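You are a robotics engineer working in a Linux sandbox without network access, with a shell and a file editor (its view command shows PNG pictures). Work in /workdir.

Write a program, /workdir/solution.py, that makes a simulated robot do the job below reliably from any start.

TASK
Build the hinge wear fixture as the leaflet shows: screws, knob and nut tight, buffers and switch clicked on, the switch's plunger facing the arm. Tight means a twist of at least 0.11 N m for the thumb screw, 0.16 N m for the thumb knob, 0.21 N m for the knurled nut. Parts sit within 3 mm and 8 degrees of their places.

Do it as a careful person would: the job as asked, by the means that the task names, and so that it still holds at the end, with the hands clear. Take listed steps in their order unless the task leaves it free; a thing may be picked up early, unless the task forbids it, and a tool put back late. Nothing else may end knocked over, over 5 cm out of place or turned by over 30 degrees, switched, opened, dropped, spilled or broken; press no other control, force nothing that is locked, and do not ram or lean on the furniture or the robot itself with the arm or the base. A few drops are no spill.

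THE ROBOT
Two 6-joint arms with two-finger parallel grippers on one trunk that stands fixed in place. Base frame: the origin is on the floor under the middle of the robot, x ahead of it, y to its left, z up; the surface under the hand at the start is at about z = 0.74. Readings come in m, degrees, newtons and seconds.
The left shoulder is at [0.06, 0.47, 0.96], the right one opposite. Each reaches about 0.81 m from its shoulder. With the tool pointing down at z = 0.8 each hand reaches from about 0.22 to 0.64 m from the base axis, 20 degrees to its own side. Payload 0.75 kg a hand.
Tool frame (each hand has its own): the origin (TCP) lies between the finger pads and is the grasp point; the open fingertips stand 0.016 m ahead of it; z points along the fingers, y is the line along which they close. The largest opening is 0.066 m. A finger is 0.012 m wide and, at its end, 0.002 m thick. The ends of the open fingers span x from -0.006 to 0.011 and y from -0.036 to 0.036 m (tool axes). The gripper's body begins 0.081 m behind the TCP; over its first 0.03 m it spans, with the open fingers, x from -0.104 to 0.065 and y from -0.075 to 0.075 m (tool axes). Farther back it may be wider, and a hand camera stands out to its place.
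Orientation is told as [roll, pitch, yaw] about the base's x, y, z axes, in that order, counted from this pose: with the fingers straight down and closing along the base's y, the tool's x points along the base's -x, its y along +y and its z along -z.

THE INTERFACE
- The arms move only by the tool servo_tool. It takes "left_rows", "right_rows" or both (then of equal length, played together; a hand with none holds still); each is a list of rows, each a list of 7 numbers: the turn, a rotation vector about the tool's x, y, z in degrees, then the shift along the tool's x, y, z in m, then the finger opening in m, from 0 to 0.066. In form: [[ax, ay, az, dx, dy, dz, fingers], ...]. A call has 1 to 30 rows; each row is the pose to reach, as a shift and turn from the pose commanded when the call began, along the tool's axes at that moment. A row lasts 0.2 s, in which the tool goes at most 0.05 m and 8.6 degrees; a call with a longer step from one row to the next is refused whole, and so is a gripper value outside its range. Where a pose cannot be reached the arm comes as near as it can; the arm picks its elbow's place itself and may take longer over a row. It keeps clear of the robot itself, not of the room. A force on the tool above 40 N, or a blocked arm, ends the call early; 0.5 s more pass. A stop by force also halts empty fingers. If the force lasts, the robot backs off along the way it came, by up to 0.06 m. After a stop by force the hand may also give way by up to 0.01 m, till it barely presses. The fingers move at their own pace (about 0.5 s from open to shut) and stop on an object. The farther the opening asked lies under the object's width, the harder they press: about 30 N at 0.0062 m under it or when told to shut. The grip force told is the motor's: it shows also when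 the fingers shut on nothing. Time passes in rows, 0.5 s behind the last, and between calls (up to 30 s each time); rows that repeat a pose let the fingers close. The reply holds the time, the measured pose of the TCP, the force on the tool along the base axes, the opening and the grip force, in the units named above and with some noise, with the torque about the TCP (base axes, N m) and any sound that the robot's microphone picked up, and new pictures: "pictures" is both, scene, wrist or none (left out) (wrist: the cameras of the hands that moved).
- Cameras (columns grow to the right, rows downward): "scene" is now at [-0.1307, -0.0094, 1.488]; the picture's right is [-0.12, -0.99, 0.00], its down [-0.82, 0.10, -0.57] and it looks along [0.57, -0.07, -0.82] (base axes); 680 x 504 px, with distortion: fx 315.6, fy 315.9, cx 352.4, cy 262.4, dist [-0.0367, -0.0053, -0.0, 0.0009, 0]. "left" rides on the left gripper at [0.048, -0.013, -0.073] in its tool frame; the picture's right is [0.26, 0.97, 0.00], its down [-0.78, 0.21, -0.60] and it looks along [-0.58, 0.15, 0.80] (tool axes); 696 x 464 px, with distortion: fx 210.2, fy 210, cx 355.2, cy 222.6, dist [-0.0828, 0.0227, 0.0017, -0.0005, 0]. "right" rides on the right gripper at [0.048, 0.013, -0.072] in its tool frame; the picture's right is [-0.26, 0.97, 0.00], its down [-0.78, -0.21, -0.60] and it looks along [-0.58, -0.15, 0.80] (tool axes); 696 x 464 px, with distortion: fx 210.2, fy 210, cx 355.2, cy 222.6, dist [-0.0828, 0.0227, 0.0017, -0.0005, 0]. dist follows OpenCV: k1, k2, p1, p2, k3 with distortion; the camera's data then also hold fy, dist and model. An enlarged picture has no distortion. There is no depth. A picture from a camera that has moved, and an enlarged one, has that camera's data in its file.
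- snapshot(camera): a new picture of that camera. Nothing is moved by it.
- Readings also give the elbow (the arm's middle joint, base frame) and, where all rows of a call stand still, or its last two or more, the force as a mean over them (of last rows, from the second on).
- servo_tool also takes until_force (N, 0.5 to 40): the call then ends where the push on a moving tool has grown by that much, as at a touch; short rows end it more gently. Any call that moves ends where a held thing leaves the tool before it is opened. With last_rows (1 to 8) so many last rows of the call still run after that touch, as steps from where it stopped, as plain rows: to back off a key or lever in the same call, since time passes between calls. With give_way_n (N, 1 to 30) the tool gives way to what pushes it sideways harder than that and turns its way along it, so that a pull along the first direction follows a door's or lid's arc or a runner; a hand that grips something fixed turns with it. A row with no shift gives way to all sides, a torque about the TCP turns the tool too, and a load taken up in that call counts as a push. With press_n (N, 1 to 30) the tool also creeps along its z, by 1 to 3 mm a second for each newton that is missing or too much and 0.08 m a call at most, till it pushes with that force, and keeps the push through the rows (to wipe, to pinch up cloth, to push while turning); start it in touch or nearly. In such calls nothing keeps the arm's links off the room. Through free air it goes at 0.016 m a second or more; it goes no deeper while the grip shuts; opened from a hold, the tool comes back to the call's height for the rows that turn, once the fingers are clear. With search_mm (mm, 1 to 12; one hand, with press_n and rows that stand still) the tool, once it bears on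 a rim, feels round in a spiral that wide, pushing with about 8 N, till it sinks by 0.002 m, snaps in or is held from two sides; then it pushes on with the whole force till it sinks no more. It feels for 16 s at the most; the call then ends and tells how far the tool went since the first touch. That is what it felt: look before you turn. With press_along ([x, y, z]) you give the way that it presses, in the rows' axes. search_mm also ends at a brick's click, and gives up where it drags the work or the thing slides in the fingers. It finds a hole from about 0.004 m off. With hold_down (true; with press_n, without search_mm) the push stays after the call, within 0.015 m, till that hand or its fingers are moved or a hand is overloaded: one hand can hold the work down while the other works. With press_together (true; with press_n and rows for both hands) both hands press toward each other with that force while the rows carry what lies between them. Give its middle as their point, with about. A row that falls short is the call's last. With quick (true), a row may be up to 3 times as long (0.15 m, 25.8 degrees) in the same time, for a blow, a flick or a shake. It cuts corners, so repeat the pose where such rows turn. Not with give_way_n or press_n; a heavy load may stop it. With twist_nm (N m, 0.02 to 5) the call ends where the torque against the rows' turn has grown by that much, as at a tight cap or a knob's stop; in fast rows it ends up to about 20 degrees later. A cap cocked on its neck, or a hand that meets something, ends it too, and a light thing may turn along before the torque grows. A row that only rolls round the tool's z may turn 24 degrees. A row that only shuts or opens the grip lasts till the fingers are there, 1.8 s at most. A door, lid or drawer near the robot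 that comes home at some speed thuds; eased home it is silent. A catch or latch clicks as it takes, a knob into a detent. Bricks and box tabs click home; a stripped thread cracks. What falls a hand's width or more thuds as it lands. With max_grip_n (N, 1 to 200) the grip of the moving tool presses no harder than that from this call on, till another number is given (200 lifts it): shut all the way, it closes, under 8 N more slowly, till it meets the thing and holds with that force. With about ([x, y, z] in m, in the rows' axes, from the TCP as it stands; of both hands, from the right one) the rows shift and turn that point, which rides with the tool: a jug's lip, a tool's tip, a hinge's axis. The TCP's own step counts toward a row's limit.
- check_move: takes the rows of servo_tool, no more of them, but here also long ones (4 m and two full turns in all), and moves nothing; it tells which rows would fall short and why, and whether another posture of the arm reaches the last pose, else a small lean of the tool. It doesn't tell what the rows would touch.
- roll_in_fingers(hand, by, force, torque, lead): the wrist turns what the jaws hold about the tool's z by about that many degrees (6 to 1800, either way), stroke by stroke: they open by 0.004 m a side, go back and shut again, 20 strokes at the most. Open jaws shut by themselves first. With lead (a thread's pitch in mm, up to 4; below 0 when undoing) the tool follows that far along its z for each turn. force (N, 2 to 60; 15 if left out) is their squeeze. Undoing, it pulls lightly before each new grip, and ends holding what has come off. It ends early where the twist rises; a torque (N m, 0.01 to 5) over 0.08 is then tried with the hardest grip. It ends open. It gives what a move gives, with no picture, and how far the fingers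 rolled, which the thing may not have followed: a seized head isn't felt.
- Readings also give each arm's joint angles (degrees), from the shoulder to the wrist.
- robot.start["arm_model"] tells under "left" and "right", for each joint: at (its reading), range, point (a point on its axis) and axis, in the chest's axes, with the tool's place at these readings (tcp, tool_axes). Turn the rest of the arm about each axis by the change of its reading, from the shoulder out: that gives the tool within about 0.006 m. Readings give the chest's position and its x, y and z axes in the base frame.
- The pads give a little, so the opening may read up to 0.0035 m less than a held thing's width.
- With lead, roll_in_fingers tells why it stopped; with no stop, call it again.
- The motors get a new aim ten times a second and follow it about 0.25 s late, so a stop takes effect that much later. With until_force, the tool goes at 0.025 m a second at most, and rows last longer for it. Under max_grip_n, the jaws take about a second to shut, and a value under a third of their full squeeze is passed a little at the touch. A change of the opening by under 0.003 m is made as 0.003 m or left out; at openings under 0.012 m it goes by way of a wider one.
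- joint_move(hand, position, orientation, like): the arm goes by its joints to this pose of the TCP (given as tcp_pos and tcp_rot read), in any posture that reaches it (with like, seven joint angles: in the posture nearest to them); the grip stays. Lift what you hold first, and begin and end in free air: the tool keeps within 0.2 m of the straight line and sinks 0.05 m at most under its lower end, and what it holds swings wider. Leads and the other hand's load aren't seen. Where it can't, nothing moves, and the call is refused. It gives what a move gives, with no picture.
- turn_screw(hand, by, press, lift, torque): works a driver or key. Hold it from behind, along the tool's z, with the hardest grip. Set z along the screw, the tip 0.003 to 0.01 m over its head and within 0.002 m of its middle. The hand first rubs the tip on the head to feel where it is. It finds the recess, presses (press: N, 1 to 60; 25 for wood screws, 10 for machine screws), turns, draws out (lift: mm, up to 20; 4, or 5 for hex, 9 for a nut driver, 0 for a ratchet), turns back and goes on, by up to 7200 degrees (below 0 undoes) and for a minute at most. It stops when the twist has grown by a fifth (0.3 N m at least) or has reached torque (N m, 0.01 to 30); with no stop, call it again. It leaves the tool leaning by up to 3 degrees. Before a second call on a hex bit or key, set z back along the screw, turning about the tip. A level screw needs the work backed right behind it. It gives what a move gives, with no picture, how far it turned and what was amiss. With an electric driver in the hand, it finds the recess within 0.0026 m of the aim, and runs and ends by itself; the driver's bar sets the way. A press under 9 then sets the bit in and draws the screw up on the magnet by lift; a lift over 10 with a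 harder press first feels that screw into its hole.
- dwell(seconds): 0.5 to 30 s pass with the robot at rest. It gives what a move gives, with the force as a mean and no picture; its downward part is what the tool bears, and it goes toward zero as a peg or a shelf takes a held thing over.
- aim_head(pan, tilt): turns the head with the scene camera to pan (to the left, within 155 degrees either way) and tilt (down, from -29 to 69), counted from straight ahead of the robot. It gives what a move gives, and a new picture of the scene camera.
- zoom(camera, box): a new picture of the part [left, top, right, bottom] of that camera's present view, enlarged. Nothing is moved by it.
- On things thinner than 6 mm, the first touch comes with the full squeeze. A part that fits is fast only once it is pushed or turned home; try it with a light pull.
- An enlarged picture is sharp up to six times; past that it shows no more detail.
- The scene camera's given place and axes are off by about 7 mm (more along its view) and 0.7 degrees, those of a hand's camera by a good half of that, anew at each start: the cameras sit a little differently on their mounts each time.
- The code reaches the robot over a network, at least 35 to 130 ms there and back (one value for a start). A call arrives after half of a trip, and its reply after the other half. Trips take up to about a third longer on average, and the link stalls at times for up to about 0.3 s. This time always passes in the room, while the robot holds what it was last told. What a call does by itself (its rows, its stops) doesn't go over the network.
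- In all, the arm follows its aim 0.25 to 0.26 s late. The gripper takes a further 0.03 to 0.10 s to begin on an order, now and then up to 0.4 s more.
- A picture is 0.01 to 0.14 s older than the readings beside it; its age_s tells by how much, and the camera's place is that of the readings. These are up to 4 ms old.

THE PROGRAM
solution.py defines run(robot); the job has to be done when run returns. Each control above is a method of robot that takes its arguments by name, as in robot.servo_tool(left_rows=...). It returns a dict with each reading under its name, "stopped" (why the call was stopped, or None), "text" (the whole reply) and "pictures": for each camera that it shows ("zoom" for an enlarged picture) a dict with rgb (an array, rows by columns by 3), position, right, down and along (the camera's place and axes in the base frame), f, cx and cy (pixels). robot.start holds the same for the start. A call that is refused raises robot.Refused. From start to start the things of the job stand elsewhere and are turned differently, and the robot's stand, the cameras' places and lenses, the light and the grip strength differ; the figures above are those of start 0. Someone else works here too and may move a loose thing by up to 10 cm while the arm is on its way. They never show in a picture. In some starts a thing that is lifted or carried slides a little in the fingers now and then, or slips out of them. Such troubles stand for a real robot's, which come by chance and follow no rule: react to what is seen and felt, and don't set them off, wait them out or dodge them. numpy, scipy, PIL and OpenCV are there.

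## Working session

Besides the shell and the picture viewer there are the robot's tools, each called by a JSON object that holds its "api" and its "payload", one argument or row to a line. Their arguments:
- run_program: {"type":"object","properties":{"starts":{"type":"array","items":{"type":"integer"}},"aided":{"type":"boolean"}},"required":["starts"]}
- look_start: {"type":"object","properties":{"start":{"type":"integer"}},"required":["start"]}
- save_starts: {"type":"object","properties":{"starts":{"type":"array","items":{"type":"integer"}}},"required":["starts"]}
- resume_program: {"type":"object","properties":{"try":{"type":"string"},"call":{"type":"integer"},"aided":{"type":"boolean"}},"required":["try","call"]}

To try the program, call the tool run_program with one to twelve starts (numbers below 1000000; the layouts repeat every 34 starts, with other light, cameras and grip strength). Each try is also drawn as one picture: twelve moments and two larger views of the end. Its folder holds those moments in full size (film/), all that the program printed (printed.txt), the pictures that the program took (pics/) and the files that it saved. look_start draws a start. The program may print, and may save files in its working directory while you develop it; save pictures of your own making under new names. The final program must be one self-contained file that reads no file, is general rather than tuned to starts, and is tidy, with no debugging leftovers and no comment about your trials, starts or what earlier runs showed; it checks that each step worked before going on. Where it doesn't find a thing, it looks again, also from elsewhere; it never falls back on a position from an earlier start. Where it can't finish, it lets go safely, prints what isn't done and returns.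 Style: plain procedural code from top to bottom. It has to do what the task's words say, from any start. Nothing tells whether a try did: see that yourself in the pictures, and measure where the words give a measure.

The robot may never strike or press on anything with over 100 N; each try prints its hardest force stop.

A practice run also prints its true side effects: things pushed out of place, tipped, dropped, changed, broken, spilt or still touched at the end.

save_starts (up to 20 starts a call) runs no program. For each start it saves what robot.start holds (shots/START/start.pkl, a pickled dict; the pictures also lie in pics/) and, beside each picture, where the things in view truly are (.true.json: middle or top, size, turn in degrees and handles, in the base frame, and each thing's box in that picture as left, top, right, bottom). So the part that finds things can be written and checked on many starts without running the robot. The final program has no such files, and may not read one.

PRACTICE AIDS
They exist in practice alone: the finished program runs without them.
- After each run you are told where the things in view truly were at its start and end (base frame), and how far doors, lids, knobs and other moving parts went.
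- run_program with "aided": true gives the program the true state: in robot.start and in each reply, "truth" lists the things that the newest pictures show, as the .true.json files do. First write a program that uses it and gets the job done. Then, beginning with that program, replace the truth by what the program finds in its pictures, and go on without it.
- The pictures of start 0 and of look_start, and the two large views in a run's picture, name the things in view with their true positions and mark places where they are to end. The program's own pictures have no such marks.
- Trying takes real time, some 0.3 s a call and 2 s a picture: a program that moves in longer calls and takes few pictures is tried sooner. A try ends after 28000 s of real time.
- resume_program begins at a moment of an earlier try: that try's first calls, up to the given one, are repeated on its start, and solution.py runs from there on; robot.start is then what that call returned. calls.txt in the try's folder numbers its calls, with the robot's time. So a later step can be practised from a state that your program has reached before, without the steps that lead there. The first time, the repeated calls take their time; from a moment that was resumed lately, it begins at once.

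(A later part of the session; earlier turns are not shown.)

```bash
cd /workdir/src; cat p9_job.py
```

```text
# ---------------------------------------------------------------- bringing the fixture within reach

def footprint(T):
    return map_pixels(moved(T, box(-155, 155, -75, 75, 0, 0)))


def lane(goal):
    """For each pixel of the map, how far it is from what the fixture sweeps on its way to the goal."""
    area = paint(np.ones(MAP_SIZE[::-1], np.uint8), np.vstack([footprint(state.fixture.T), footprint(goal)]), 0)
    return cv2.distanceTransform(area, cv2.DIST_L2, 3)


def least_under(thing, distances):
    return distances[map_cells(moved(thing.T, thing.cloud))].min()


def reach_cost(T):
    """How awkward it is, with the fixture at T, to work on it from above and to bring the long parts to it."""
    tools = shift(*moved(T, [(-123, 20, 70), (-123, -20, 70), (-75, 0, 130), (85, 0, 133)]).T) @ TOOL_DOWN
    cost = np.minimum(np.min([posture_costs(hand, tools, 20) for hand in HANDS], axis=0), 99).sum()
    for name, point in (("switch", (20, 52, 76)), ("door arm", (15, 0, 143))):
        thing, point = state.things[name], moved(T, [point])
        if thing.T is not None and not thing.base:
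            hand = HANDS[int(centre(thing)[1] < 0)]
            tool = shift(*point.T) @ tool_poses(heading(point - SHOULDER[hand]), 12, 0)
            cost += min(posture_costs(hand, tool, 20)[0], 6)
    return cost


def working_place():
    """The place for the fixture that is best to reach and disturbs least."""
    start, options = state.fixture.T, []
    square = turn("z", 90 * np.sign(heading(start[:3, 0])))
    for goal in shift(*grid(range(400, 521, 10), range(-100, 101, 10))) @ square:
        nearer, aside = start[0, 3] - goal[0, 3], abs(start[1, 3] - goal[1, 3])
        if aside < 10 + 0.35 * nearer and state.spare[map_cells(moved(goal, box(-150, 150, -70, 70, 0, 0)))].min() > 4:
            cost = np.mean([reach_cost(shift(x, y) @ goal) for x, y in ((0, 0), (4, 5), (4, -5))])
            options.append((cost + abs(nearer) / 60 + aside / 25, goal))
    for _, goal in sorted(options, key=lambda option: option[0]):
        rack = state.things["rack"]
        if rack.T is None or least_under(rack, lane(goal)) > 10:
            return goal
    return start


def leaning_tools(points, opening, rise, distance=0):
    """Tool poses of all leans with the pads' middle that far short of the points, and what they cost each hand."""
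    k, bearing, tilt, spin = grid(range(len(points)), range(-90, 91, 15), range(0, 61, 10), (0, 180))
    tools = shift(*np.array(points)[k].T) @ tool_poses(bearing, tilt, spin) @ shift(*-PAD - [0, 0, distance])
    return tools, tool_costs(tools, opening, rise)


def pulling_tool(hand, point, way, hooks):
    """The best tool pose to pull with: shut fingertips standing on the point, or fingers round a post there."""
    map_room()
    tools, costs = leaning_tools([point + [0, 0, 14 * hooks]], 1 if hooks else 32, 45)
    costs += posture_costs(hand, shift(*way) @ tools, 45)
    costs += 15 * tools[:, 0, 2] ** 2 if hooks else 30 * (1 - abs(tools[:, 0, 1]))
    costs[1 - HANDS.index(hand)] = np.inf
    tool = cheapest(tools, costs)[1]
    tips = moved(tool, [(-1.9, 0, 15.7), (8.1, 0, 15.7)])
    return shift(*(point - tips[tips[:, 2].argmin()]) * hooks) @ tool


def pull_fixture(goal):
    """Draws the fixture to the goal, with one hand pressed into the block's pocket and the other one on a post."""
    fixture = state.fixture
    near = -np.sign(fixture.T[0, 1])
    hook, grip = HANDS if near < 0 else HANDS[::-1]
    tools, ways = {}, {}
    for hand, point in ((grip, (128.1, near * 50, 44)), (hook, (-103, near * 20, 39.5))):
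        ways[hand] = (moved(goal, point) - moved(fixture.T, point)) * [1, 1, 0]
        hold = inverse(fixture.T) @ pulling_tool(hand, moved(fixture.T, point), ways[hand], hand == hook)
        state.arms[hand].opening = 0 if hand == hook else 34
        go_to(hand, joints_for(hand, shift(z=45) @ fixture.T @ hold))
        sight_base(hand, fixture, moved(fixture.T, point))
        tools[hand] = fixture.T @ hold
        slide(hand, shift(z=12) @ tools[hand])
        settle(hand, shift(z=2) @ tools[hand], 1.5)
        say("pull", hand, 180 - lean(tools[hand]), heading(tools[hand][:3, 2]), to_twist(hold)[3:], miss(hand, tools[hand]), ways[hand]) #D
    set_opening(grip, 0)
    slide(hook, shift(z=-4) @ tools[hook], 0.1)
    tools[hook] = shift(-3.5, 0, miss(hook, tools[hook])[2]) @ tools[hook]
    forces = {hook: np.array([-8.0, 0, -12]), grip: np.array([-8.0, 0, 0])}
    ends = np.r_[0, np.linspace(0, 1, int(max(length(way) for way in ways.values()) / 15) + 3), 1]
    for share, end in zip(ends, ends[1:]):
        commands = {}
        for hand, way in ways.items():
            goals = joints_for(hand, shift(*np.outer(way, np.linspace(share, end, 5))) @ tools[hand])
            loads = [bend(hand, q, forces[hand] * (end > 0 or [0, 0, 1])) for q in goals]
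            commands[hand] = (aimed(goals[0], goals) + np.clip(loads, -5, 5))[1:]
        send(commands)
        lags = {hand: miss(hand, shift(*way * end) @ tools[hand]) for hand, way in ways.items()}
        for hand, lag in lags.items():
            forces[hand] = np.clip(forces[hand] - 0.6 * (lag - np.clip(lag, -4, 4)), (-20, -5, -10), (0, 5, 0))
            say("pulled", hand, lag, forces[hand], state.reply[hand + "_force"]) #D
        forces[hook][2] = 0.6 * forces[hook][0] - 10 - state.setbacks
        if abs(lags[hook][2]) > 5 or length(lags[hook]) > 19 or not grips(grip, 15.7):
            break
    for hand in HANDS:
        relax(hand)
    move_fixture(shift(*moved(true_tool(grip), PAD)[:2] - moved(tools[grip], PAD)[:2]) @ fixture.T)
    set_opening(grip, 34)
    for hand in HANDS:
        lift(hand)


def bring_within_reach():
    """Clears the way and draws the fixture nearer, till the fingers can work on it from above."""
    for _ in range(8):
        goal = working_place()
        say("goal", to_twist(goal), reach_cost(goal), "now", to_twist(state.fixture.T), reach_cost(state.fixture.T)) #D
        now, best = reach_cost(state.fixture.T), reach_cost(goal)
        if now < best + (20 if state.things["bracket"].base else 3):
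            return
        if now < 99 and length(footprint(state.fixture.T) - footprint(goal), axis=1).max() < 15:
            return
        distances = lane(goal)
        berths = {name: 55 if name == "switch" else 10 for name in STEPS}
        in_lane = [thing for thing in placed()
                   if not thing.base and least_under(thing, distances) < berths.get(thing.name, 0)]
        for thing in sorted(in_lane, key=lambda thing: berths[thing.name] - thing.height):
            state.spare[distances < berths[thing.name] + 8] = 0
            fetch(thing, goal @ on_fixture(thing), aside=True)
        if not in_lane:
            pull_fixture(goal)
        survey()
        checkpoint("cleared" if in_lane else "pulled") #D
    raise Trouble("the fixture does not come within reach")


# ------------------------------------------------------------------------------------- assembly

def step(base, seat, depth, stop=0, twist=0, clicks=False, hang=8.5, tilt=8, play=3):
    """Where a part sits on its base, and how far it slides on.

    At the stop above its seat, a thread takes it, to be tightened to the twist in N m, or a catch that clicks.
    When it is let go, it may still hang higher, tilt and lie aside by its play.
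    """
    return Record(base=base, seat=shift(*seat), depth=depth, stop=stop, twist=twist, clicks=clicks,
                  hang=stop or hang, tilt=tilt, play=play)


STEPS = {"bracket": step("fixture", (-75, 0, 40), 4.5, hang=0, tilt=1.3),
         "first screw": step("bracket", (-48, 20, -7), 12, 5.5, 0.11),
         "second screw": step("bracket", (-48, -20, -7), 12, 5.5, 0.11),
         "thrust washer": step("bracket", (0, 0, 5), 80),
         "bearing": step("bracket", (0, 0, 9), 76),
         "door arm": step("bracket", (0, 0, 23), 62, hang=0.5, play=4.5),
         "bush": step("bracket", (0, 0, 24), 61, hang=10.5),
         "sleeve": step("bracket", (0, 0, 43), 42),
         "top washer": step("bracket", (0, 0, 63), 22),
         "knob": step("bracket", (0, 0, 67.5), 17.5, 7.5, 0.16),
         "black disc": step("door arm", (160, 0, 12), 53),
         "silver disc": step("door arm", (160, 0, 24), 41),
         "gold disc": step("door arm", (160, 0, 36), 29),
         "nut": step("door arm", (160, 0, 48), 17, 7.5, 0.21),
         "switch": step("fixture", (20, 52, 46.7), 8.2, 1.5, clicks=True),
         "first buffer": step("fixture", (128.1, 50, 55.2), 11.8, 1.5, clicks=True),
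         "second buffer": step("fixture", (128.1, -50, 55.2), 11.8, 1.5, clicks=True)}


def on_fixture(thing):
    """The part's pose in the fixture's frame when all is built."""
    if thing is state.fixture:
        return np.eye(4)
    return on_fixture(state.things[STEPS[thing.name].base]) @ STEPS[thing.name].seat


def built_before(thing, seat):
    """The fixture and the parts that come before the thing, as they will stand when the thing's seat is there."""
    names = ["fixture", *STEPS]
    return [Record(solids=other.solids, T=seat @ inverse(on_fixture(thing)) @ on_fixture(other))
            for other in map(state.things.get, names[:names.index(thing.name)])]


def seat_of(thing):
    return state.things[STEPS[thing.name].base].T @ STEPS[thing.name].seat


def raised(thing):
    """How high the part is above its seat."""
    return (inverse(seat_of(thing)) @ thing.T)[2, 3]


def sits(thing, T, height):
    """Whether the part in the pose T is on its seat, or straight above it by no more than the height."""
    off, task = inverse(seat_of(thing)) @ T, STEPS[thing.name]
    return length(off[:2, 3]) < task.play and -6 < off[2, 3] < height + 3 and lean(off) < task.tilt


def slide_on(hand, tool, task, boldness):
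    """Lowers the held part from its entry to its stop; tells how high above the seat it comes to rest.

    Where it catches, it is lifted a little and tried with another aim, the farther off the greater the boldness.
    """
    depth, stop = task.depth, task.stop
    slide(hand, shift(z=depth + 11) @ tool)
    sag = max(depth + 11 - miss(hand, tool)[2], 0)
    aim = shift(z=-depth - 3) @ settle(hand, shift(z=depth + 3) @ tool, 0.7, sag)
    height, caught_at, catches = depth + 3, depth, 0
    while True:
        height = max(height - 8, stop - 4)
        lower(hand, shift(z=height) @ aim)
        off = miss(hand, tool)
        say("  down", round(height, 1), off, state.reply[hand + "_force"]) #D
        if off[2] < stop + 2.5 and height < stop:
            return off[2]
        if off[2] > height + 4:
            catches, caught_at = 1 + catches * (off[2] > caught_at - 5), min(caught_at, off[2])
            if catches > (3 if off[2] < task.hang + 2.5 else 8):
                return off[2]
            radius = (1.1 + boldness / 2) * np.sqrt(catches - 1) if off[2] > depth - 2.5 else 0.25 * (catches - 1)
            search = radius * np.array([np.cos(2.4 * catches + boldness), np.sin(2.4 * catches + boldness)])
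            aim, height = shift(*search - 0.6 * np.clip(off[:2], -2, 2)) @ aim, off[2] + 3
            slide(hand, shift(z=height + 1) @ aim, 0.15)


def put_on(thing):
    """Fetches the part and slides it onto its seat, as far as it goes without turning or force."""
    task = STEPS[thing.name]
    base = state.things[task.base]
    move = fetch(thing, seat_of(thing))
    hand = move.hand
    checkpoint("fetched " + thing.name) #D
    for attempt in range(4):
        map_room()
        target = moved(seat_of(thing), [0, 0, task.depth])
        tool = holding_pose(hand, seat_of(thing), move.put)
        lookout = viewing_pose(hand, shift(z=task.depth) @ tool, target, 12 * (attempt % 2))
        if not attempt:
            bring_over(hand, shift(z=12) @ lookout)
        slide(hand, lookout)
        check_hold(hand)
        sight_base(hand, base, target)
        tool = holding_pose(hand, seat_of(thing), move.put)
        state.clicked = False
        height = slide_on(hand, tool, task, min(attempt, 2))
        if height < task.hang + 2.5 + np.clip(task.depth - task.hang - 6, 0, attempt + 1):
            break
        slide(hand, shift(z=task.depth + 14) @ tool)
    else:
        raise Trouble(f"the {thing.name} does not go on")
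    relax(hand)
    checkpoint("on " + thing.name) #D
    let_go(hand)
    thing.base, thing.T = base, shift(z=height) @ seat_of(thing)
    check_seat(hand, thing, task.hang)


def ease_in(bush):
    """Works the door arm to and fro across the pin, so that the bush drops into its hole."""
    door_arm = state.things["door arm"]
    map_room(door_arm)
    choices, widths, _ = grasps(door_arm)
    tools = door_arm.T @ choices[widths == door_arm.width]
    hand, tool = cheapest(tools, tool_costs(tools, door_arm.width + 12, 60))
    arm = state.arms[hand]
    arm.opening = door_arm.width + 16
    bring_over(hand, shift(z=60) @ tool)
    slide(hand, shift(z=15) @ tool)
    settle(hand, tool, 1.4)
    relax(hand)
    set_opening(hand, 0)
    tool = true_tool(hand)
    hole = moved(inverse(tool), door_arm.T[:3, 3]) #D
    for angle in np.radians(state.chance.uniform(0, 360) + 157.5 * np.arange(10)):
        way = np.array([np.cos(angle), np.sin(angle), 0])
        goal = joints_for(hand, shift(*5 * way + [0, 0, 1]) @ tool)
        rows = spaced(hand, aimed(arm.q, [goal]) + bend(hand, goal, 2.5 * way), 0.05)
        send({hand: rows + rows[-1:]})
        say("stir", moved(true_tool(hand), hole)[:2] - door_arm.T[:2, 3], state.reply[hand + "_force"]) #D
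    relax(hand)
    set_opening(hand, door_arm.width + 12)
    lift(hand)
    check_seat(hand, bush, STEPS["bush"].hang)


def fit_over_seat(view, thing, way, height):
    """The best fit of the part, turned that way, between its seat and a little more than the height above it."""
    seat = seat_of(thing)
    errors = freedom(moved(seat, thing.grips[0].point * [0, 0, 1]), 1, (0.7, 0.7, 3))
    fits = [fit(view, thing.shape, shift(z=z) @ seat @ way, errors, 0, (8, 6, 4, 3, 2, 1.5, 1))
            for z in range(0, int(height) + 13, 3)]
    for found in fits:
        found.support *= min(found.count / 60, 1)
    return best_fit(fits)


def check_seat(hand, thing, height):
    """Sees that the part sits on its seat, or at most by the height above it.

    The first look is from where the hand is, if one is given; in doubt, it looks from other sides too.
    """
    looks = []
    while len(looks) < 3:
        if looks or not hand:
            map_room()
            tools, costs = leaning_tools([moved(thing.T, [0, 0, thing.height])], FULL_OPENING, 10, 45)
            hand, tool = cheapest(tools, costs + state.chance.uniform(0, 12, costs.shape))
            bring_over(hand, tool)
        set_opening(hand, FULL_OPENING)
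        sight_fixture(hand, centre(thing))
        seat = seat_of(thing)
        view = hand_view(hand, moved(thing.T, thing.cloud), 14)
        view.blockers += in_the_way(thing)
        found = fit_over_seat(view, thing, np.eye(4), height)
        if found.support < 0.85 and thing.round and not thing.even:
            upturned = fit_over_seat(view, thing, upside_down(thing), height)
            found = upturned if upturned.support > found.support + 0.12 else found
        show("check " + thing.name, view, found) #D
        off = to_twist(inverse(seat) @ found.T)
        say("check", thing.name, off) #D
        if found.support > 0.45 and sits(thing, found.T, height):
            thing.T = seat @ (shift(z=off[5] * (off[5] > 2.3)) if thing.round else turn("z", off[2]))
            return
        looks.append(found)
    if best_fit(looks).support > 0.55:
        thing.T = best_fit(looks).T
    else:
        thing.T = thing.base = None
    raise Trouble(f"the {thing.name} does not sit on its seat")


def tighten(thing):
    """Screws the part down stroke by stroke, and then slowly up to its twist."""
    task = STEPS[thing.name]
    map_room(thing)
    opening, spins = thing.width + 7, np.arange(-150, 151, 5)
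    tools = seat_of(thing) @ shift(z=thing.height - 4) @ turn("z", np.arange(360)) @ TOOL_DOWN @ shift(-1, 0, -PAD[2])
    hand = cheapest(tools, tool_costs(tools, opening, 20))[0]
    arm, angles = state.arms[hand], joints_for(hand, tools)[:, 5]
    tools = tools[abs(angles - spins[:, None]).argmin(1)]
    blocked = np.flatnonzero(np.r_[True, gripper_room(tools, opening) < 3, True])
    k = np.diff(blocked).argmax()
    tool, first, last = tools[blocked[k]], spins[blocked[k]], spins[blocked[k + 1] - 2]
    say("tighten", hand, first, last) #D
    arm.opening = FULL_OPENING
    bring_over(hand, shift(z=task.stop + 28) @ tool)
    tool = shift(*spot(hand, thing, 2)[:2, 3]) @ tool
    arm.opening = opening + 6
    slide(hand, shift(z=task.stop + 18) @ tool, 0.1)

    def grip_anew():
        rolls = np.linspace(arm.q[5], first, int(abs(arm.q[5] - first) / 23) + 2)
        back = [np.r_[arm.command[:5], angle] for angle in rolls]
        send({hand: back[:1] * 2 + back + back[-1:]}, [arm.opening] + [opening] * (len(back) + 2))
        say("   at", miss(hand, tool)) #D
        if length(miss(hand, tool)) > 2.3:
            slide(hand, shift(z=14) @ tool, 0.2)
            settle(hand, tool, 0.8)
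            relax(hand)
        set_opening(hand, 0)
        if not grips(hand, thing.width):
            raise Trouble(f"the fingers miss the {thing.name}")

    def roll(angle, **options):
        rows = [arm.command + [0, 0, 0, 0, 0, a] for a in np.linspace(0, angle, int(angle / 9) + 2)[1:]]
        reply = send({hand: rows + rows[-1:]}, **options)
        return np.inf if reply["stopped"] else (arm.command - arm.q - friction(arm.q))[5] / JOINT_GIVE[5]

    def snug():
        """Turns on in small steps till the twist is well over what is asked; tells the most that was felt."""
        set_opening(hand, opening)
        slide(hand, shift(z=15) @ true_tool(hand), 0.2)
        grip_anew()
        twists = [0]
        while max(twists) < 1.4 * task.twist and len(twists) < 12 and arm.command[5] + 4 < last:
            twists.append(roll(4))
        say("snug", np.array(twists), round(arm.gap, 1), state.reply[hand + "_wrist_torque"]) #D
        return max(twists)

    turned, felt = 0, []
    while sum(twist > 1.4 * task.twist for twist in felt) < 2 and sum(twist > 1.1 * task.twist for twist in felt) < 4:
        if turned > 360 * (task.depth + 5):
            raise Trouble(f"the {thing.name} turns without getting tight")
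        if felt and felt[-1] > 0.8 * task.twist:
            felt.append(snug())
        else:
            grip_anew()
            felt = [min(roll(last - first, twist_nm=task.twist), task.twist)]
            say("stroke", turned, round(felt[0], 3), round(arm.gap, 1), state.reply[hand + "_wrist_torque"]) #D
        turned += last - first
    set_opening(hand, opening)
    thing.T = seat_of(thing)
    lift(hand)
    check_seat(hand, thing, 0)


def press_home(thing):
    """Presses on the part with the fingertips, harder and harder, till it clicks or is down on its seat."""
    task = STEPS[thing.name]
    opening, state.clicked = 0 if task.clicks else 14, False
    map_room(thing)
    hand, tool = cheapest(*leaning_tools([moved(thing.T, [0, 0, thing.height + 6])], opening + 1, 35))
    state.arms[hand].opening = FULL_OPENING
    bring_over(hand, shift(z=30) @ tool)
    tool = shift(*spot(hand, thing, 2)[:2, 3]) @ tool
    set_opening(hand, opening)
    settle(hand, shift(z=5) @ tool, 0.7)
    with suppress(Blocked):
        slide(hand, shift(z=-2) @ tool, 0.05)
        levels = [miss(hand, tool)[2]] * 2
        for force in range(4, 37, 4):
            sunk = levels[0] - levels[-2] > raised(thing) - 1.5 and levels[-2] - levels[-1] < 0.4
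            if state.clicked or (sunk and force > 12 and not task.clicks):
                break
            goal = joints_for(hand, shift(z=levels[-1]) @ tool)
            load = bend(hand, goal, [0, 0, -force])
            rows = spaced(hand, [goal - droop(goal) + load + np.clip(load / 0.3, -1, 1) * friction(goal)], 0.1)
            send({hand: rows + rows[-1:]})
            levels.append(miss(hand, tool)[2])
            say("press", force, miss(hand, tool), state.reply[hand + "_force"], state.clicked) #D
    thing.T = seat_of(thing)
    lift(hand)
    check_seat(hand, thing, 0)
    if task.clicks and not state.clicked and state.setbacks < 3:
        raise Trouble(f"the {thing.name} does not click")


def may_have_dropped_on(thing):
    """Whether a loose part is seen nowhere, or about where its seat is."""
    return thing.T is None or length((centre(thing) - moved(seat_of(thing), thing.middle))[:2]) < 60


def mount(thing):
    task = STEPS[thing.name]
    state.clicked &= state.setbacks > 0
    if state.setbacks and not thing.base and may_have_dropped_on(thing):
        thing.base, thing.T = state.things[task.base], seat_of(thing)
    if state.setbacks and thing.base:
        with suppress(Trouble):
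            check_seat(None, thing, task.hang)
        if not thing.base:
            survey()
    if state.setbacks and not thing.base and thing.name == "first screw":
        bracket = state.things["bracket"]
        if bracket.base and sits(bracket, bracket.T, 0):
            check_seat(None, bracket, 0)
        mount(bracket)
    if not thing.base or not sits(thing, thing.T, task.hang):
        put_on(thing)
        checkpoint("put " + thing.name) #D
    if thing.name == "bush" and raised(thing) > 6:
        ease_in(thing)
    if task.twist:
        tighten(thing)
    elif not state.clicked if task.clicks else thing.round and raised(thing) > 2.3:
        press_home(thing)


# -------------------------------------------------------------------------------------- the job

def prepare():
    """Finds the fixture, learns the errors of the arms and of the head's camera from it, and finds the parts."""
    view = scene_view()
    read_table(view, True)
    calibrate()
    fixture = state.fixture
    found = fit(make_view(view.rgb, view.T, view.f, view.centre), fixture.shape, fixture.T,
                freedom(view.T[:3, 3], 0.7, 7), 30, WIDE[5:])
    say("scene", found.support, to_twist(fixture.T @ inverse(found.T))) #D
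    if found.support > 0.6:
        state.scene_error = fixture.T @ inverse(found.T) @ state.scene_error
    survey()


def clear_hands():
    """Sets down what a hand still holds where it came from, lets go and parks the arms."""
    for hand, arm in state.arms.items():
        if state.room is None:
            travel(hand, [parking(hand)])
        elif arm.held and grips(hand, arm.width):
            lift(hand)
            bring_over(hand, shift(z=40) @ arm.taken_at)
            touch_down(hand, arm.taken_at)
            let_go(hand)
        elif length(arm.q - parking(hand)) > 5:
            arm.held = None
            relax(hand)
            set_opening(hand, arm.opening or arm.gap + 9)
            lift(hand)
    park(*HANDS)


def persist(action, *things):
    """Does the action. After a setback it clears the hands, looks at everything anew and tries another way."""
    for state.setbacks in range(7):
        try:
            if state.setbacks:
                clear_hands()
            if state.setbacks and action is not prepare:
                survey()
                bring_within_reach()
            action(*things)
            return
        except Exception as trouble:
            print("Setback:", trouble)
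            say("SETBACK", trouble); state.room is None or checkpoint("setback") #D
            if not isinstance(trouble, Trouble): import traceback; say(traceback.format_exc()) #D
    raise Trouble("too many setbacks")


def run(robot):
    start_up(robot)
    to_do = list(STEPS)
    try:
        persist(prepare)
        checkpoint("prepared") #D
        persist(bring_within_reach)
        while to_do:
            persist(mount, state.things[to_do[0]])
            checkpoint("mounted " + to_do[0]) #D
            to_do.pop(0)
    except Trouble:
        print("Not done:", ", ".join(to_do))
    for _ in range(3):
        with suppress(Trouble, robot.Refused):
            clear_hands()
            return
    print("Not done: clearing the hands")
```

```bash
cd /workdir/src; cat p6_plan.py; cat p8_handle.py
```

```text
# ------------------------------------------------------------------------------------- planning

MAP_SIZE = (1520, 740)
PAD = np.array([3.1, 0, 10])
FINGER_END = filled([-1.9, 8.1, 0, 1.7, 15.7], [-16.2, 16.3, 3.9, 18, -25], 5)
FINGER_ROOT = np.vstack([filled([-18, 19, 3, 20, -30], [-27, 27, 0, 28, -48], 10),
                         filled([-27, 27, 0, 28, -58], [-22, 22, 0, 28, -80], 12)])
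GRIPPER_BODY = np.vstack([filled([*sides, z0], [*sides, z1], 18) for *sides, z0, z1 in (
    (-22, 22, -75, 75, -81, -110), (-104, -35, -26, 26, -85, -135), (30, 65, -28, 28, -68, -100),
    (-35, 35, -35, 35, -125, -230))])


def map_pixels(points):
    """Where points lie in the map of the table, which has a pixel for each mm."""
    return [760, 880] - np.asarray(points)[..., 1::-1]


def map_cells(points):
    pixels = np.clip(map_pixels(points), 0, np.array(MAP_SIZE) - 1).astype(int)
    return pixels[..., 1], pixels[..., 0]


def paint(image, pixels, value):
    return cv2.fillConvexPoly(image, cv2.convexHull(np.rint(pixels).astype(np.int32)), value)


def height_map(things):
    heights = np.zeros(MAP_SIZE[::-1], np.float32)
    for points in sorted((moved(thing.T, piece.points) for thing in things for piece in thing.solids),
                         key=lambda points: points[:, 2].max()):
        paint(heights, map_pixels(points), round(points[:, 2].max()))
    return heights


def placed(*left_out):
    """The things whose places are known."""
    return [thing for thing in state.things.values()
            if thing.T is not None and not any(thing is other for other in left_out)]


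def map_room(*left_out, obstacles=None):
    """Maps, for each height, how far it is sideways to the nearest obstacle."""
    heights = np.maximum(height_map(obstacles or placed(*left_out)), state.surroundings)
    state.levels = np.unique(heights)
    state.room = np.array([np.minimum(cv2.distanceTransform((heights < level).astype(np.uint8), cv2.DIST_L2, 3), 99)
                           for level in np.r_[state.levels, np.inf]], np.uint8)


def room(poses, points, margin=0.0):
    """The least sideways room that the points have in each of the poses, with a margin all round."""
    points = np.einsum("nij,kj->nki", poses[:, :3, :3], points, optimize=True) + poses[:, None, :3, 3]
    layers = np.searchsorted(state.levels, points[..., 2] - margin)
    return state.room[(layers, *map_cells(points))].min(1) - float(margin)


def pair(points, opening):
    points = points + [0, opening / 2, 0]
    return np.vstack([points, points * [1, -1, 1]])


def gripper_room(tools, opening):
    return np.min([room(tools, pair(FINGER_END, opening)), room(tools, pair(FINGER_ROOT, opening), 2),
                   room(tools, GRIPPER_BODY, 7)], axis=0)


def hand_room(hand, tools):
    """The room that the hand, and what it holds, has at the tool poses."""
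    arm = state.arms[hand]
    free = gripper_room(tools, max(arm.gap, arm.opening))
    return np.minimum(free, room(tools @ arm.grip, arm.held.cloud)) if arm.held else free


def roomiest(tool, width, spare):
    """The opening, at most by the spare over the width, that leaves the fingers most room on both their sides."""
    openings = widened(width, np.arange(5, spare + 1, 2))
    free = np.minimum.accumulate([gripper_room(tool[None], opening)[0] for opening in openings])
    return openings[np.argmax(np.minimum(np.minimum(free + 2, 7), (openings - width) / 2) + openings / 100)]


def crowding(free):
    return np.where(free < 1, np.inf, (np.maximum(14 - free, 0) / 6) ** 2)


def grazes(tools, opening):
    """Whether the fingertips, on shutting a little, pass closely over anything but the table."""
    return (tools[:, 2, 3] > 24) & (room(shift(z=-3.5) @ tools, pair(FINGER_END, opening - 8)) < 1)


def posture_costs(hand, tools, rise):
    """How awkward it is for the arm to be at the tool poses and to rise from them."""
    low, high = joints_for(hand, tools), joints_for(hand, shift(z=rise) @ tools)
    strain = np.maximum(45 - np.minimum(low[:, 2], high[:, 2]), 0) / 14
    strain = np.c_[strain, np.maximum(abs(low - [0, 0, 0, 0, 70, 0]) - [90, 90, 140, 40, 35, 130], 0) / 25]
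    return np.where(comfortable(low) & comfortable(high), (strain ** 2).sum(1), np.inf)


def tool_costs(tools, openings, rise, steepest=0.1):
    """What it costs each hand to be at the tool poses; infinite where it cannot, or the fingers close too steeply."""
    tilts, slopes = 180 - lean(tools), abs(tools[..., 2, 1])
    costs = np.full((2,) + tilts.shape, np.inf)
    level = (slopes < steepest) & (tilts < 62)
    for k, hand in enumerate(HANDS):
        costs[k][level] = posture_costs(hand, tools[level], rise) + (tilts[level] / 40) ** 2 + 25 * slopes[level] ** 2
    for opening in set(np.ravel(openings)):
        reached = np.isfinite(costs).any(0) & (openings == opening)
        chunks = np.array_split(tools[reached], 1 + reached.sum() // 1000)
        costs[:, reached] += np.concatenate([crowding(gripper_room(chunk, opening)) + 4 * grazes(chunk, opening)
                                             for chunk in chunks])
    return costs + state.chance.uniform(0, state.setbacks, costs.shape)


def grasps(thing):
    """The tool poses, in the thing's frame, that hold it without running into it, their widths and their flaws."""
    found, planes = [], [piece.planes for piece in thing.solids]
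    for grip in thing.grips:
        slant, spin = grid([*range(-170, 181, 10), -15, 15], grip.spins)
        points = np.vstack([pair(np.vstack([FINGER_END, FINGER_ROOT]), grip.width + 9), GRIPPER_BODY])
        for T in shift(*grip.point) @ turn("z", spin) @ turn("y", 180 - slant) @ shift(*-PAD):
            if all((moved(T, points) @ p[:, :3].T + p[:, 3]).max(1).min() > 3.5 for p in planes):
                end_on = max(abs(angle_between(T[:3, :3] @ [-0.48, 0, 0.88], np.array([0, 0, 1.0])) - 90) - 55, 0)
                found.append((T, grip.width, grip.flaw + (end_on / 10) ** 2 * (0.05 if thing.stands else 1)))
    if thing.round:
        found += [(shift(*thing.middle) @ turn("x", side) @ shift(*-PAD), thing.height, 0) for side in (90, -90)]
    return [np.array(column) for column in zip(*found)]


def widened(width, spare):
    return np.minimum(width + spare, FULL_OPENING)


def holds(thing, poses, choices, openings, rise, steepest=0.1):
    """For each pose of the thing, hand and grasp: the least cost, and the tool pose that has it."""
    spins = turn("z", np.arange(0, 360, 15) if thing.round else [0])
    tools = poses[:, None, None] @ spins[:, None] @ choices
    costs = tool_costs(tools, openings, rise, steepest).transpose(1, 2, 0, 3)
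    best = tools[np.arange(len(poses))[:, None, None], costs.argmin(1), np.arange(len(choices))]
    return costs.min(1).reshape(len(poses), -1), best.reshape(len(poses), -1, 4, 4)


def upside_down(thing):
    return shift(z=thing.height) @ turn("y", 180)


def resting_places(thing):
    """Free places on the table to set the thing down in, and what each costs."""
    spots = shift(*grid(range(260, 700, 20), range(-600, 601, 20), 0))
    reach = np.min([length(spots[:, :2, 3] - SHOULDER[hand][:2], axis=1) for hand in HANDS], axis=0)
    roomy = room(spots, np.array([[0, 0, 1.0]])) > 25 + min(thing.width, 40) / 2
    spots = spots[(reach > 340) & (reach < 700) & roomy]
    yaws = turn("z", np.arange(0, 360, 30))
    ways = [np.eye(4)] * thing.stands if thing.round else list(yaws @ shift(*-thing.middle[:2]))
    if thing.name == "switch" and lean(thing.T) > 120:
        ways += list(yaws @ shift(z=11) @ turn("x", -90) @ shift(z=-thing.middle[2]))
    if thing.round and (not thing.stands or lean(thing.T) > 120):
        ways += list(yaws @ shift(z=thing.width / 2) @ turn("y", 90) @ shift(z=-thing.middle[2]))
    if thing.round and lean(thing.T) > 120:
        ways.append(upside_down(thing))
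    places = spots[:, None] @ np.array(ways)
    flat, foot = places.reshape(-1, 4, 4), thing.cloud
    points = np.einsum("nij,kj->nki", flat[:, :3, :3], foot) + flat[:, None, :3, 3]
    free = np.minimum(state.room[1], state.spare)[map_cells(points)].min(1)
    costs = crowding(free - 15.0).reshape(places.shape[:2])
    costs += 2 * (lean(places) > 45) + length(spots[:, None, :2, 3] - thing.T[:2, 3], axis=2) / 300
    usable = np.flatnonzero(np.isfinite(costs).any(1))
    if not len(usable):
        raise Trouble("there is no room on the table")
    xy = spots[usable, :2, 3]
    shared = np.max([length(xy - SHOULDER[hand][:2], axis=1) for hand in HANDS], axis=0) < 730
    spacings = (250 + abs(xy[:, 1])) / (1 + 1.5 * shared) * state.chance.uniform(1, 1 + state.setbacks / 4, len(xy))
    chosen = [np.argmin(length(xy - [400, 0], axis=1))]
    for _ in range(39):
        chosen.append(np.argmax(length(xy[:, None] - xy[chosen], axis=2).min(1) / spacings))
    chosen = np.unique(usable[chosen])
    usable = np.isfinite(costs[chosen])
    return places[chosen][usable], costs[chosen][usable]


def route(thing, seat, aside):
    """The first move of the cheapest way to bring the thing to the seat, if need be by way of the table.

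    With aside, the move has to end on the table.
    """
    task, (choices, widths, flaws) = STEPS[thing.name], grasps(thing)
    ends = shift(z=max(task.stop, 3)) @ np.array([seat, seat @ upside_down(thing)][:1 + thing.even])
    map_room(thing, obstacles=aside and built_before(thing, seat))
    last, last_tools = holds(thing, ends, choices, widened(widths, 6), task.depth + 20 - task.stop)
    map_room(thing)
    first, first_tools = holds(thing, thing.T[None], choices, widened(widths, 10), 45, 0.6)
    if not np.isfinite(first).any() or state.setbacks > 1:
        tight, tight_tools = holds(thing, thing.T[None], choices, widened(widths, 5), 25, 0.6)
        first_tools = np.where(np.isfinite(first)[..., None, None], first_tools, tight_tools)
        first = np.minimum(first, tight + 8)
    first, last = first[0] + 2 * np.tile(widths != thing.width, 2), last + np.tile(flaws, 2)
    if aside:
        last += np.repeat([4 * (seat[1, 3] * SHOULDER[hand][1] < 0) for hand in HANDS], len(choices))
    places, costs, tools, to_go = ends, last, last_tools, np.zeros(len(ends))
    if aside or (first + last).min() > 6:
        spots, extra = resting_places(thing)
        more, more_tools = holds(thing, spots, choices, widened(widths, 10), 45)
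        places, costs, tools = np.vstack([ends, spots]), np.vstack([last, more]), np.vstack([last_tools, more_tools])
        to_go = np.r_[to_go, (100 if aside else np.inf) + extra]
        for _ in range(3):
            onward = (more + (costs + to_go[:, None]).min(0)).min(1)
            to_go[len(ends):] = np.minimum(to_go[len(ends):], onward + extra + 6)
        to_go[:len(ends)] = np.inf if aside else 0
    total = first + costs + to_go[:, None]
    place, grasp = np.unravel_index(total.argmin(), total.shape)
    if not np.isfinite(total.min()):
        raise Trouble(f"there is no way to take the {thing.name} to its place")
    say("route", thing.name, HANDS[grasp // len(choices)], "final" if place < len(ends) else places[place][:3, 3], "tilt", (180 - lean(first_tools[0, grasp])).round(), (180 - lean(tools[place, grasp])).round(), "grip", moved(choices[grasp % len(choices)], PAD), "costs", np.array([first[grasp], costs[place, grasp], to_go[place]])) #D
    return Record(hand=HANDS[grasp // len(choices)], pick=first_tools[0, grasp], put=tools[place, grasp],
                  width=widths[grasp % len(choices)], place=places[place], final=place < len(ends))


def cheapest(tools, costs):
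    """The hand and the tool pose with the least cost."""
    if not np.isfinite(costs.min()):
        raise Trouble("neither hand has the reach and the room")
    hand, k = np.unravel_index(costs.argmin(), costs.shape)
    return HANDS[hand], tools[k]


def go_to(hand, goal):
    """Moves to the joint readings through free air."""
    arm = state.arms[hand]
    map_room(arm.held)
    paths = []
    for start_lift, end_lift, drawn_in in zip(*grid((0, 6, 12, 20), (0, 6, 12, 20), (0, 1))):
        a, b = arm.q - [0, start_lift, 0, 0, 0, 0], goal - [0, end_lift, 0, 0, 0, 0]
        middle = (a + b) / 2
        middle[1:3] = np.array([-5, 95]) if drawn_in else middle[1:3]
        path = np.array([arm.q, a, middle, b, goal])
        tools = true_tool(hand, np.linspace(path[:-1], path[1:], 33, axis=1).reshape(-1, 6))
        steps = length(np.diff(tools @ [0, 33, 15, 1], axis=0), axis=1)
        danger = (np.maximum(25 - hand_room(hand, shift(z=-14) @ tools[1:]), 0) / 6) ** 2
        danger[danger > 0] += 200 * (hand_room(hand, tools[1:][danger > 0]) < 4)
        paths.append(((1 + danger) @ (steps + 0.1) + 3 * (start_lift + end_lift), path))
    path = min(paths, key=lambda entry: entry[0])[1]
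    travel(hand, [q for q, before in zip(path[1:], path) if length(q - before) > 0] or [goal], 0.7)
    anchor(hand)


def park(*hands):
    for hand in hands:
        if length(state.arms[hand].q - parking(hand)) > 5:
            go_to(hand, parking(hand))


def bring_over(hand, T):
    """Parks the other hand and takes this one to the tool pose."""
    park(*set(HANDS) - {hand})
    goal = joints_for(hand, T)
    if np.isnan(goal).any():
        raise Trouble("a place is out of reach")
    go_to(hand, goal)


# ------------------------------------------------------------------------------------- handling

def centre(thing):
    return moved(thing.T, thing.middle)


def tidied(thing, T):
    """The pose with an even thing's top up, a nearly upright one upright, and a round one's y axis level."""
    if thing.even and lean(T) > 90:
        T = T @ upside_down(thing)
    if min(lean(T), 180 - lean(T)) < 6:
        middle = moved(T, thing.middle)
        T = shift(*middle) @ aligning(T[:3, 2], np.array([0, 0, np.sign(T[2, 2])])) @ shift(*-middle) @ T
    elif thing.round:
        T = T @ turn("z", heading(T[2, :2]))
    return T


def move_fixture(T):
    change = T @ inverse(state.fixture.T)
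    for thing in placed():
        if thing is state.fixture or thing.base:
            thing.T = change @ thing.T


def in_the_way(*left_out):
    """What may hide a thing from a camera, apart from the things left out."""
    return [(thing.shape, thing.T, 1.0) for thing in placed(*left_out)] \
        + [(arm.held.shape, true_tool(hand) @ arm.grip, 1.5) for hand, arm in state.arms.items() if arm.held]


def pixels_per_mm(view, point):
    return view.f / length(point - view.T[:3, 3])


def shank_support(view, screw, T):
    """How well the screw's shank shows where the pose has it. Its head looks much the same from either end."""
    shape = [solid(screw.solids[0].points, seen=False), *screw.solids[1:]]
    return fit(view, shape, T, freedom(T[:3, 3], 0.5, 0.3), 0, (2, 1)).support


def spot(hand, thing, slack):
    """Finds a thing within slack of its place in the hand's camera, and tells how it has moved."""
    view = hand_view(hand, moved(thing.T, thing.cloud), 2 * slack + 4)
    view.blockers += in_the_way(thing)
    old, before = thing.T, centre(thing)

    def attempt(T, tip):
        middle = moved(T, thing.middle)
        return fit(view, thing.shape, T, freedom(middle, (tip, tip, 6), (slack, slack, 2)),
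                   int(1.4 * slack * pixels_per_mm(view, middle)), (8, 6, 4, 3, 2, 1.5, 1))

    found = attempt(old, 0.5 if abs(wrapped(4 * lean(old))) < 12 else 5)
    others = thing.guesses[1:6] if found.support < (0.9 if thing.round else 0.75) else []
    if found.support < 0.7 and thing.round and not thing.base:
        turns = attitudes(thing)[0]
        others += [shift(*before) @ R @ shift(*-thing.middle) for R in turns[::len(turns) // 40 | 1]]
    elif found.support < 0.7 and not thing.base:
        pivot = thing.solids[0].middle
        rolls, pitches = grid(range(-24, 25, 12), range(-20, 21, 10))
        others += list(old @ shift(*pivot) @ turn("x", rolls) @ turn("y", pitches) @ shift(*-pivot))
    for T in others:
        other = attempt(T, 8)
        found = other if other.support > found.support + 0.05 else found
    if not thing.stands and not thing.base:
        end_for_end = attempt(found.T @ shift(z=2 * thing.solids[0].middle[2]) @ turn("y", 180), 3)
        found = max(found, end_for_end, key=lambda way: way.support + shank_support(view, thing, way.T) / 2)
    show("spot " + thing.name, view, found) #D
    if found.support < (0.45 if thing.base else 0.6):
        raise Trouble(f"the {thing.name} is not where it was")
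    new = tidied(thing, found.T)
    axis = new[:3, 2] * (-1 if thing.even and new[:3, 2] @ old[:3, 2] < 0 else 1)
    swing = aligning(old[:3, 2], axis) if thing.round else pose((new @ inverse(old))[:3, :3], (0, 0, 0))
    change = shift(*moved(new, thing.middle)) @ swing @ shift(*-before)
    thing.T, thing.guesses = change @ old, []
    say("spot", centre(thing) - before, to_twist(swing)[:3], "at", centre(thing), lean(thing.T).round()) #D
    return change


def slide(hand, T, speed=0.3):
    """Moves along a straight line to the tool pose."""
    start = true_tool(hand)
    twist = to_twist(inverse(start) @ T)
    shares = np.linspace(0, 1, int(length(twist[3:]) / 12 + length(twist[:3]) / 8) + 2)[1:]
    goals = joints_for(hand, np.array([start @ from_twist(twist * share) for share in shares]))
    if np.isnan(goals).any():
        raise Trouble("a place is out of reach")
    travel(hand, goals, speed)


def lower(hand, T):
    """Slides slowly to the tool pose, or as far as it goes."""
    with suppress(Blocked):
        slide(hand, T, 0.1)


def miss(hand, T):
    """How far the held thing's foot, else the pads' middle, is from where the tool pose would have it."""
    point = state.arms[hand].grip[:3, 3] if state.arms[hand].held else PAD
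    return moved(true_tool(hand), point) - moved(T, point)


def settle(hand, T, tolerance, sag=0):
    """Comes down on the tool pose, again and again with a better aim, till it is met. Gives that aim."""
    aim = shift(z=sag) @ T
    for attempt in range(5):
        if attempt:
            aim = shift(*np.clip(miss(hand, T), -3, 3) * [-0.5, -0.5, -0.4]) @ aim
            slide(hand, shift(z=7) @ aim, 0.2)
        slide(hand, aim, 0.1)
        say("settle", miss(hand, T)) #D
        if length(miss(hand, T) / [1, 1, 3]) < tolerance:
            break
    return aim


def lift(hand):
    """Rises straight up till the fingers and what they hold are clear."""
    arm, tool = state.arms[hand], true_tool(hand)
    map_room(arm.held)
    heights = np.arange(25, 101, 5)
    tools = shift(z=heights) @ tool
    clear = (hand_room(hand, tools) > 14) & (gripper_room(tools, FULL_OPENING) > 8)
    rise = heights[np.argmax(clear | (heights == 100))] + 12
    while rise > 0 and not joints_for(hand, shift(z=rise) @ tool)[2] > 18:
        rise -= 5
    slide(hand, shift(z=rise) @ tool)


def grips(hand, width):
    """Whether the fingers have shut on something that wide."""
    return abs(state.arms[hand].gap - width + 1.5) < 3.5


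def check_hold(hand):
    """Measures how the held thing sits in the fingers."""
    arm = state.arms[hand]
    thing, tool = arm.held, true_tool(hand)
    if not grips(hand, arm.width):
        raise Trouble(f"the {thing.name} is not in the fingers")
    T = tool @ arm.grip
    view = hand_view(hand, moved(T, thing.cloud), 12)
    pad = moved(tool, PAD)

    def attempt(pivot, slack):
        errors = np.vstack([freedom(pad, (0.5, slack, 1), (slack, 0.4, slack), tool),
                            freedom(pad, (0, 0, 5 * (arm.width == PIN_WIDTH)), 0, T)])
        start = tool @ shift(*PAD) @ turn("y", pivot) @ shift(*-PAD) @ arm.grip
        return fit(view, thing.shape, start, errors, int(2 * slack * pixels_per_mm(view, pad)), (6, 4, 3, 2, 1.5, 1))

    found = attempt(0, 1.5)
    if found.support < 0.85:
        slipped = best_fit([attempt(pivot, 5) for pivot in (0, -10, 10, -22, 22)])
        say("  slipped?", round(found.support, 2), round(slipped.support, 2)) #D
        found = slipped if slipped.support > found.support + 0.08 else found
    show("hold " + thing.name, view, found) #D
    if found.support < 0.25:
        raise Trouble(f"the {thing.name} sits badly in the fingers")
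    say("hold", "gap", round(arm.gap, 1), "turn", to_twist(inverse(tool) @ found.T @ inverse(arm.grip))[:3], "shift", moved(inverse(tool) @ found.T, thing.grips[0].point) - moved(arm.grip, thing.grips[0].point)) #D
    arm.grip = inverse(tool) @ found.T


def pick(hand, thing, tool, width):
    """Takes the thing up with the tool pose, unless it turns out to lie otherwise than was thought."""
    arm, between_pads = state.arms[hand], moved(inverse(thing.T) @ tool, PAD)
    above = max(45, moved(thing.T, thing.cloud)[:, 2].max() - tool[2, 3] + 30)
    map_room(thing)
    arm.opening = roomiest(shift(z=22) @ tool, width, FULL_OPENING)
    bring_over(hand, shift(z=above) @ tool)
    thing.sought_at.append(centre(thing))
    change = spot(hand, thing, 12)
    if length(to_twist(change)[:3]) > 10:
        thing.sought_at.pop()
        thing.T = tidied(thing, thing.T)
        return False
    map_room(thing)
    tool = change @ tool
    slide(hand, shift(z=26) @ tool)
    tool = spot(hand, thing, 3) @ tool
    arm.opening = roomiest(tool, width, 17)
    slide(hand, shift(z=18) @ tool, 0.1)
    settle(hand, tool, 1.4)
    if miss(hand, tool)[2] > 9:
        raise Trouble(f"the fingers do not get round the {thing.name}")
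    if miss(hand, tool)[2] > 3.5:
        relax(hand)
    grip = inverse(true_tool(hand)) @ thing.T
    arm.grip = shift(y=-moved(grip, between_pads)[1]) @ grip
    arm.held, arm.width, arm.taken_at, thing.T, thing.base = thing, width, tool, None, None
    set_opening(hand, 0)
    if grips(hand, width):
        lift(hand)
    check_hold(hand)
    return True


def holding_pose(hand, place, planned):
    """The tool pose near the planned one that brings the held thing to the place."""
    arm = state.arms[hand]
    tools = place @ turn("z", np.arange(360.0) if arm.held.round else [0]) @ inverse(arm.grip)
    return tools[length(to_twist(inverse(planned) @ tools)[:, :3], axis=1).argmin()]


def let_go(hand):
    arm = state.arms[hand]
    thing, arm.held = arm.held, None
    thing.T = tidied(thing, true_tool(hand) @ arm.grip)
    set_opening(hand, arm.width + 7)
    lift(hand)


def touch_down(hand, tool):
    """Lowers the hand to the tool pose or, if that comes first, till it meets something."""
    slide(hand, shift(z=12) @ tool)
    for height in (6, 2, -2):
        lower(hand, shift(z=height) @ tool)
        if miss(hand, tool)[2] > height + 3:
            break
    say("touch down", miss(hand, tool)) #D


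def put_down(hand, place, planned):
    thing = state.arms[hand].held
    bring_over(hand, shift(z=40) @ planned)
    check_hold(hand)
    touch_down(hand, holding_pose(hand, place, planned))
    let_go(hand)
    thing.T = shift(z=place[2, 3] - thing.T[2, 3]) @ thing.T


def fetch(thing, seat, aside=False):
    """Gets the thing into a hand in a way that suits the seat; with aside, onto a free place of the table."""
    for _ in range(7):
        look_for(thing)
        move = route(thing, seat, aside)
        if pick(move.hand, thing, move.pick, move.width):
            thing.sought_at = []
            if thing.even and lean(move.place) > 135:
                state.arms[move.hand].grip = state.arms[move.hand].grip @ upside_down(thing)
            if not move.final:
                put_down(move.hand, move.place, move.put)
            if move.final or aside:
                return move
    raise Trouble(f"the {thing.name} does not come to lie well")


def sight_fixture(hand, target):
    """Measures where the fixture lies from the hand as it stands, most closely at the target, which moves with it."""
    fixture = state.fixture
    view = hand_view(hand, target + np.array(box(-80, 80, -80, 80, 20 - target[2], 10)), 0)
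    view.blockers += in_the_way(fixture)
    errors = freedom(target, (0.3, 0.3, 1), (2, 2, 2))
    found = fit(view, fixture.shape, fixture.T, errors, 20, (5, 3, 2, 1.5, 1))
    others = []
    if found.support < 0.99:
        starts = shift(*np.vstack([circle(4.5, 0)[::4], circle(9, 0)[::4]]).T) @ fixture.T
        others += [fit(view, fixture.shape, T, errors, 0, (5, 3, 2, 1)) for T in starts]
    if found.support < 0.75:
        others.append(fit(view, fixture.shape, fixture.T, freedom(target, (0.3, 0.3, 4), (8, 8, 2)), 50, WIDE[3:]))
    for other in others:
        found = other if other.strength > found.strength + 0.015 + 1 / (other.count + 1) else found
    show("seat fixture", view, found) #D
    if found.count < 20:
        return target
    if found.support < 0.5:
        raise Trouble("the fixture is not where it was")
    say("fixture", moved(found.T @ inverse(fixture.T), target) - target, to_twist(found.T @ inverse(fixture.T))[:3]) #D
    target = moved(found.T @ inverse(fixture.T), target)
    move_fixture(found.T)
    return target


def sight_base(hand, base, target):
    """Measures the fixture, and then more closely the part of it that takes the next one."""
    target = sight_fixture(hand, target)
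    view = hand_view(hand, target + np.array(box(-22, 22, -22, 22, -15, 5)), 0)
    view.blockers += in_the_way(base)
    start = base.T
    if base.base:
        start = seat_of(base) @ turn("z", heading((inverse(seat_of(base)) @ base.T)[:3, 0]))
    errors = np.vstack([freedom(start[:3, 3], (0, 0, base.name == "door arm"), 0), freedom(target, 0, (0.7, 0.7, 1.2))])
    found = fit(view, base.shape, start, errors, 0, (12, 8, 6) * bool(base.base) + (4, 3, 2, 1.5, 1))
    show("seat " + base.name, view, found) #D
    say("base", moved(found.T @ inverse(start), target) - target, "strain", round(getattr(found, "strain", 0), 1)) #D
    sound = found.support > 0.5 and found.strain < 3.5
    if base.base:
        base.T = found.T if sound else start
    elif sound:
        move_fixture(found.T)


def viewing_pose(hand, entry, target, variety):
    """A tool pose over the entry from which the camera looks down on the target past the held thing."""
    arm = state.arms[hand]
    bearing, distance, height = grid(np.radians(range(0, 360, 30)), range(0, 71, 10), (14, 40, 70))
    tools = shift(distance * np.cos(bearing), distance * np.sin(bearing), height) @ entry
    costs = np.minimum(posture_costs(hand, tools, 10) + crowding(gripper_room(tools, arm.gap)), 99)
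    cameras = tools @ arm.mount
    sights = target - cameras[:, :3, 3]
    costs += distance / 10 + height / 25 + np.maximum(angle_between(sights, np.array([0, 0, -1.0])) - 48, 0) / 3
    costs += np.maximum(angle_between(sights, cameras[:, :3, 2]) - 35, 0) + state.chance.uniform(0, variety, len(tools))
    fingers = finger_shape(arm.gap) + finger_roots(arm.gap)
    around = target + np.vstack([circle(7, 0)[::2], circle(35, -10)[::2]])
    for k, tool in enumerate(tools):
        eye, points = arm.mount[:3, 3], moved(inverse(tool), around)
        to_thing = inverse(arm.grip)
        costs[k] += 20 * np.mean(hidden(fingers, eye, points, 1)
                                 | hidden(arm.held.shape, moved(to_thing, eye), moved(to_thing, points), 1))
    say("lookout", distance[costs.argmin()], height[costs.argmin()], "from vertical", angle_between(sights, np.array([0, 0, -1.0]))[costs.argmin()].round(), "cost", costs.min().round(1)) #D
    return tools[costs.argmin()]
```

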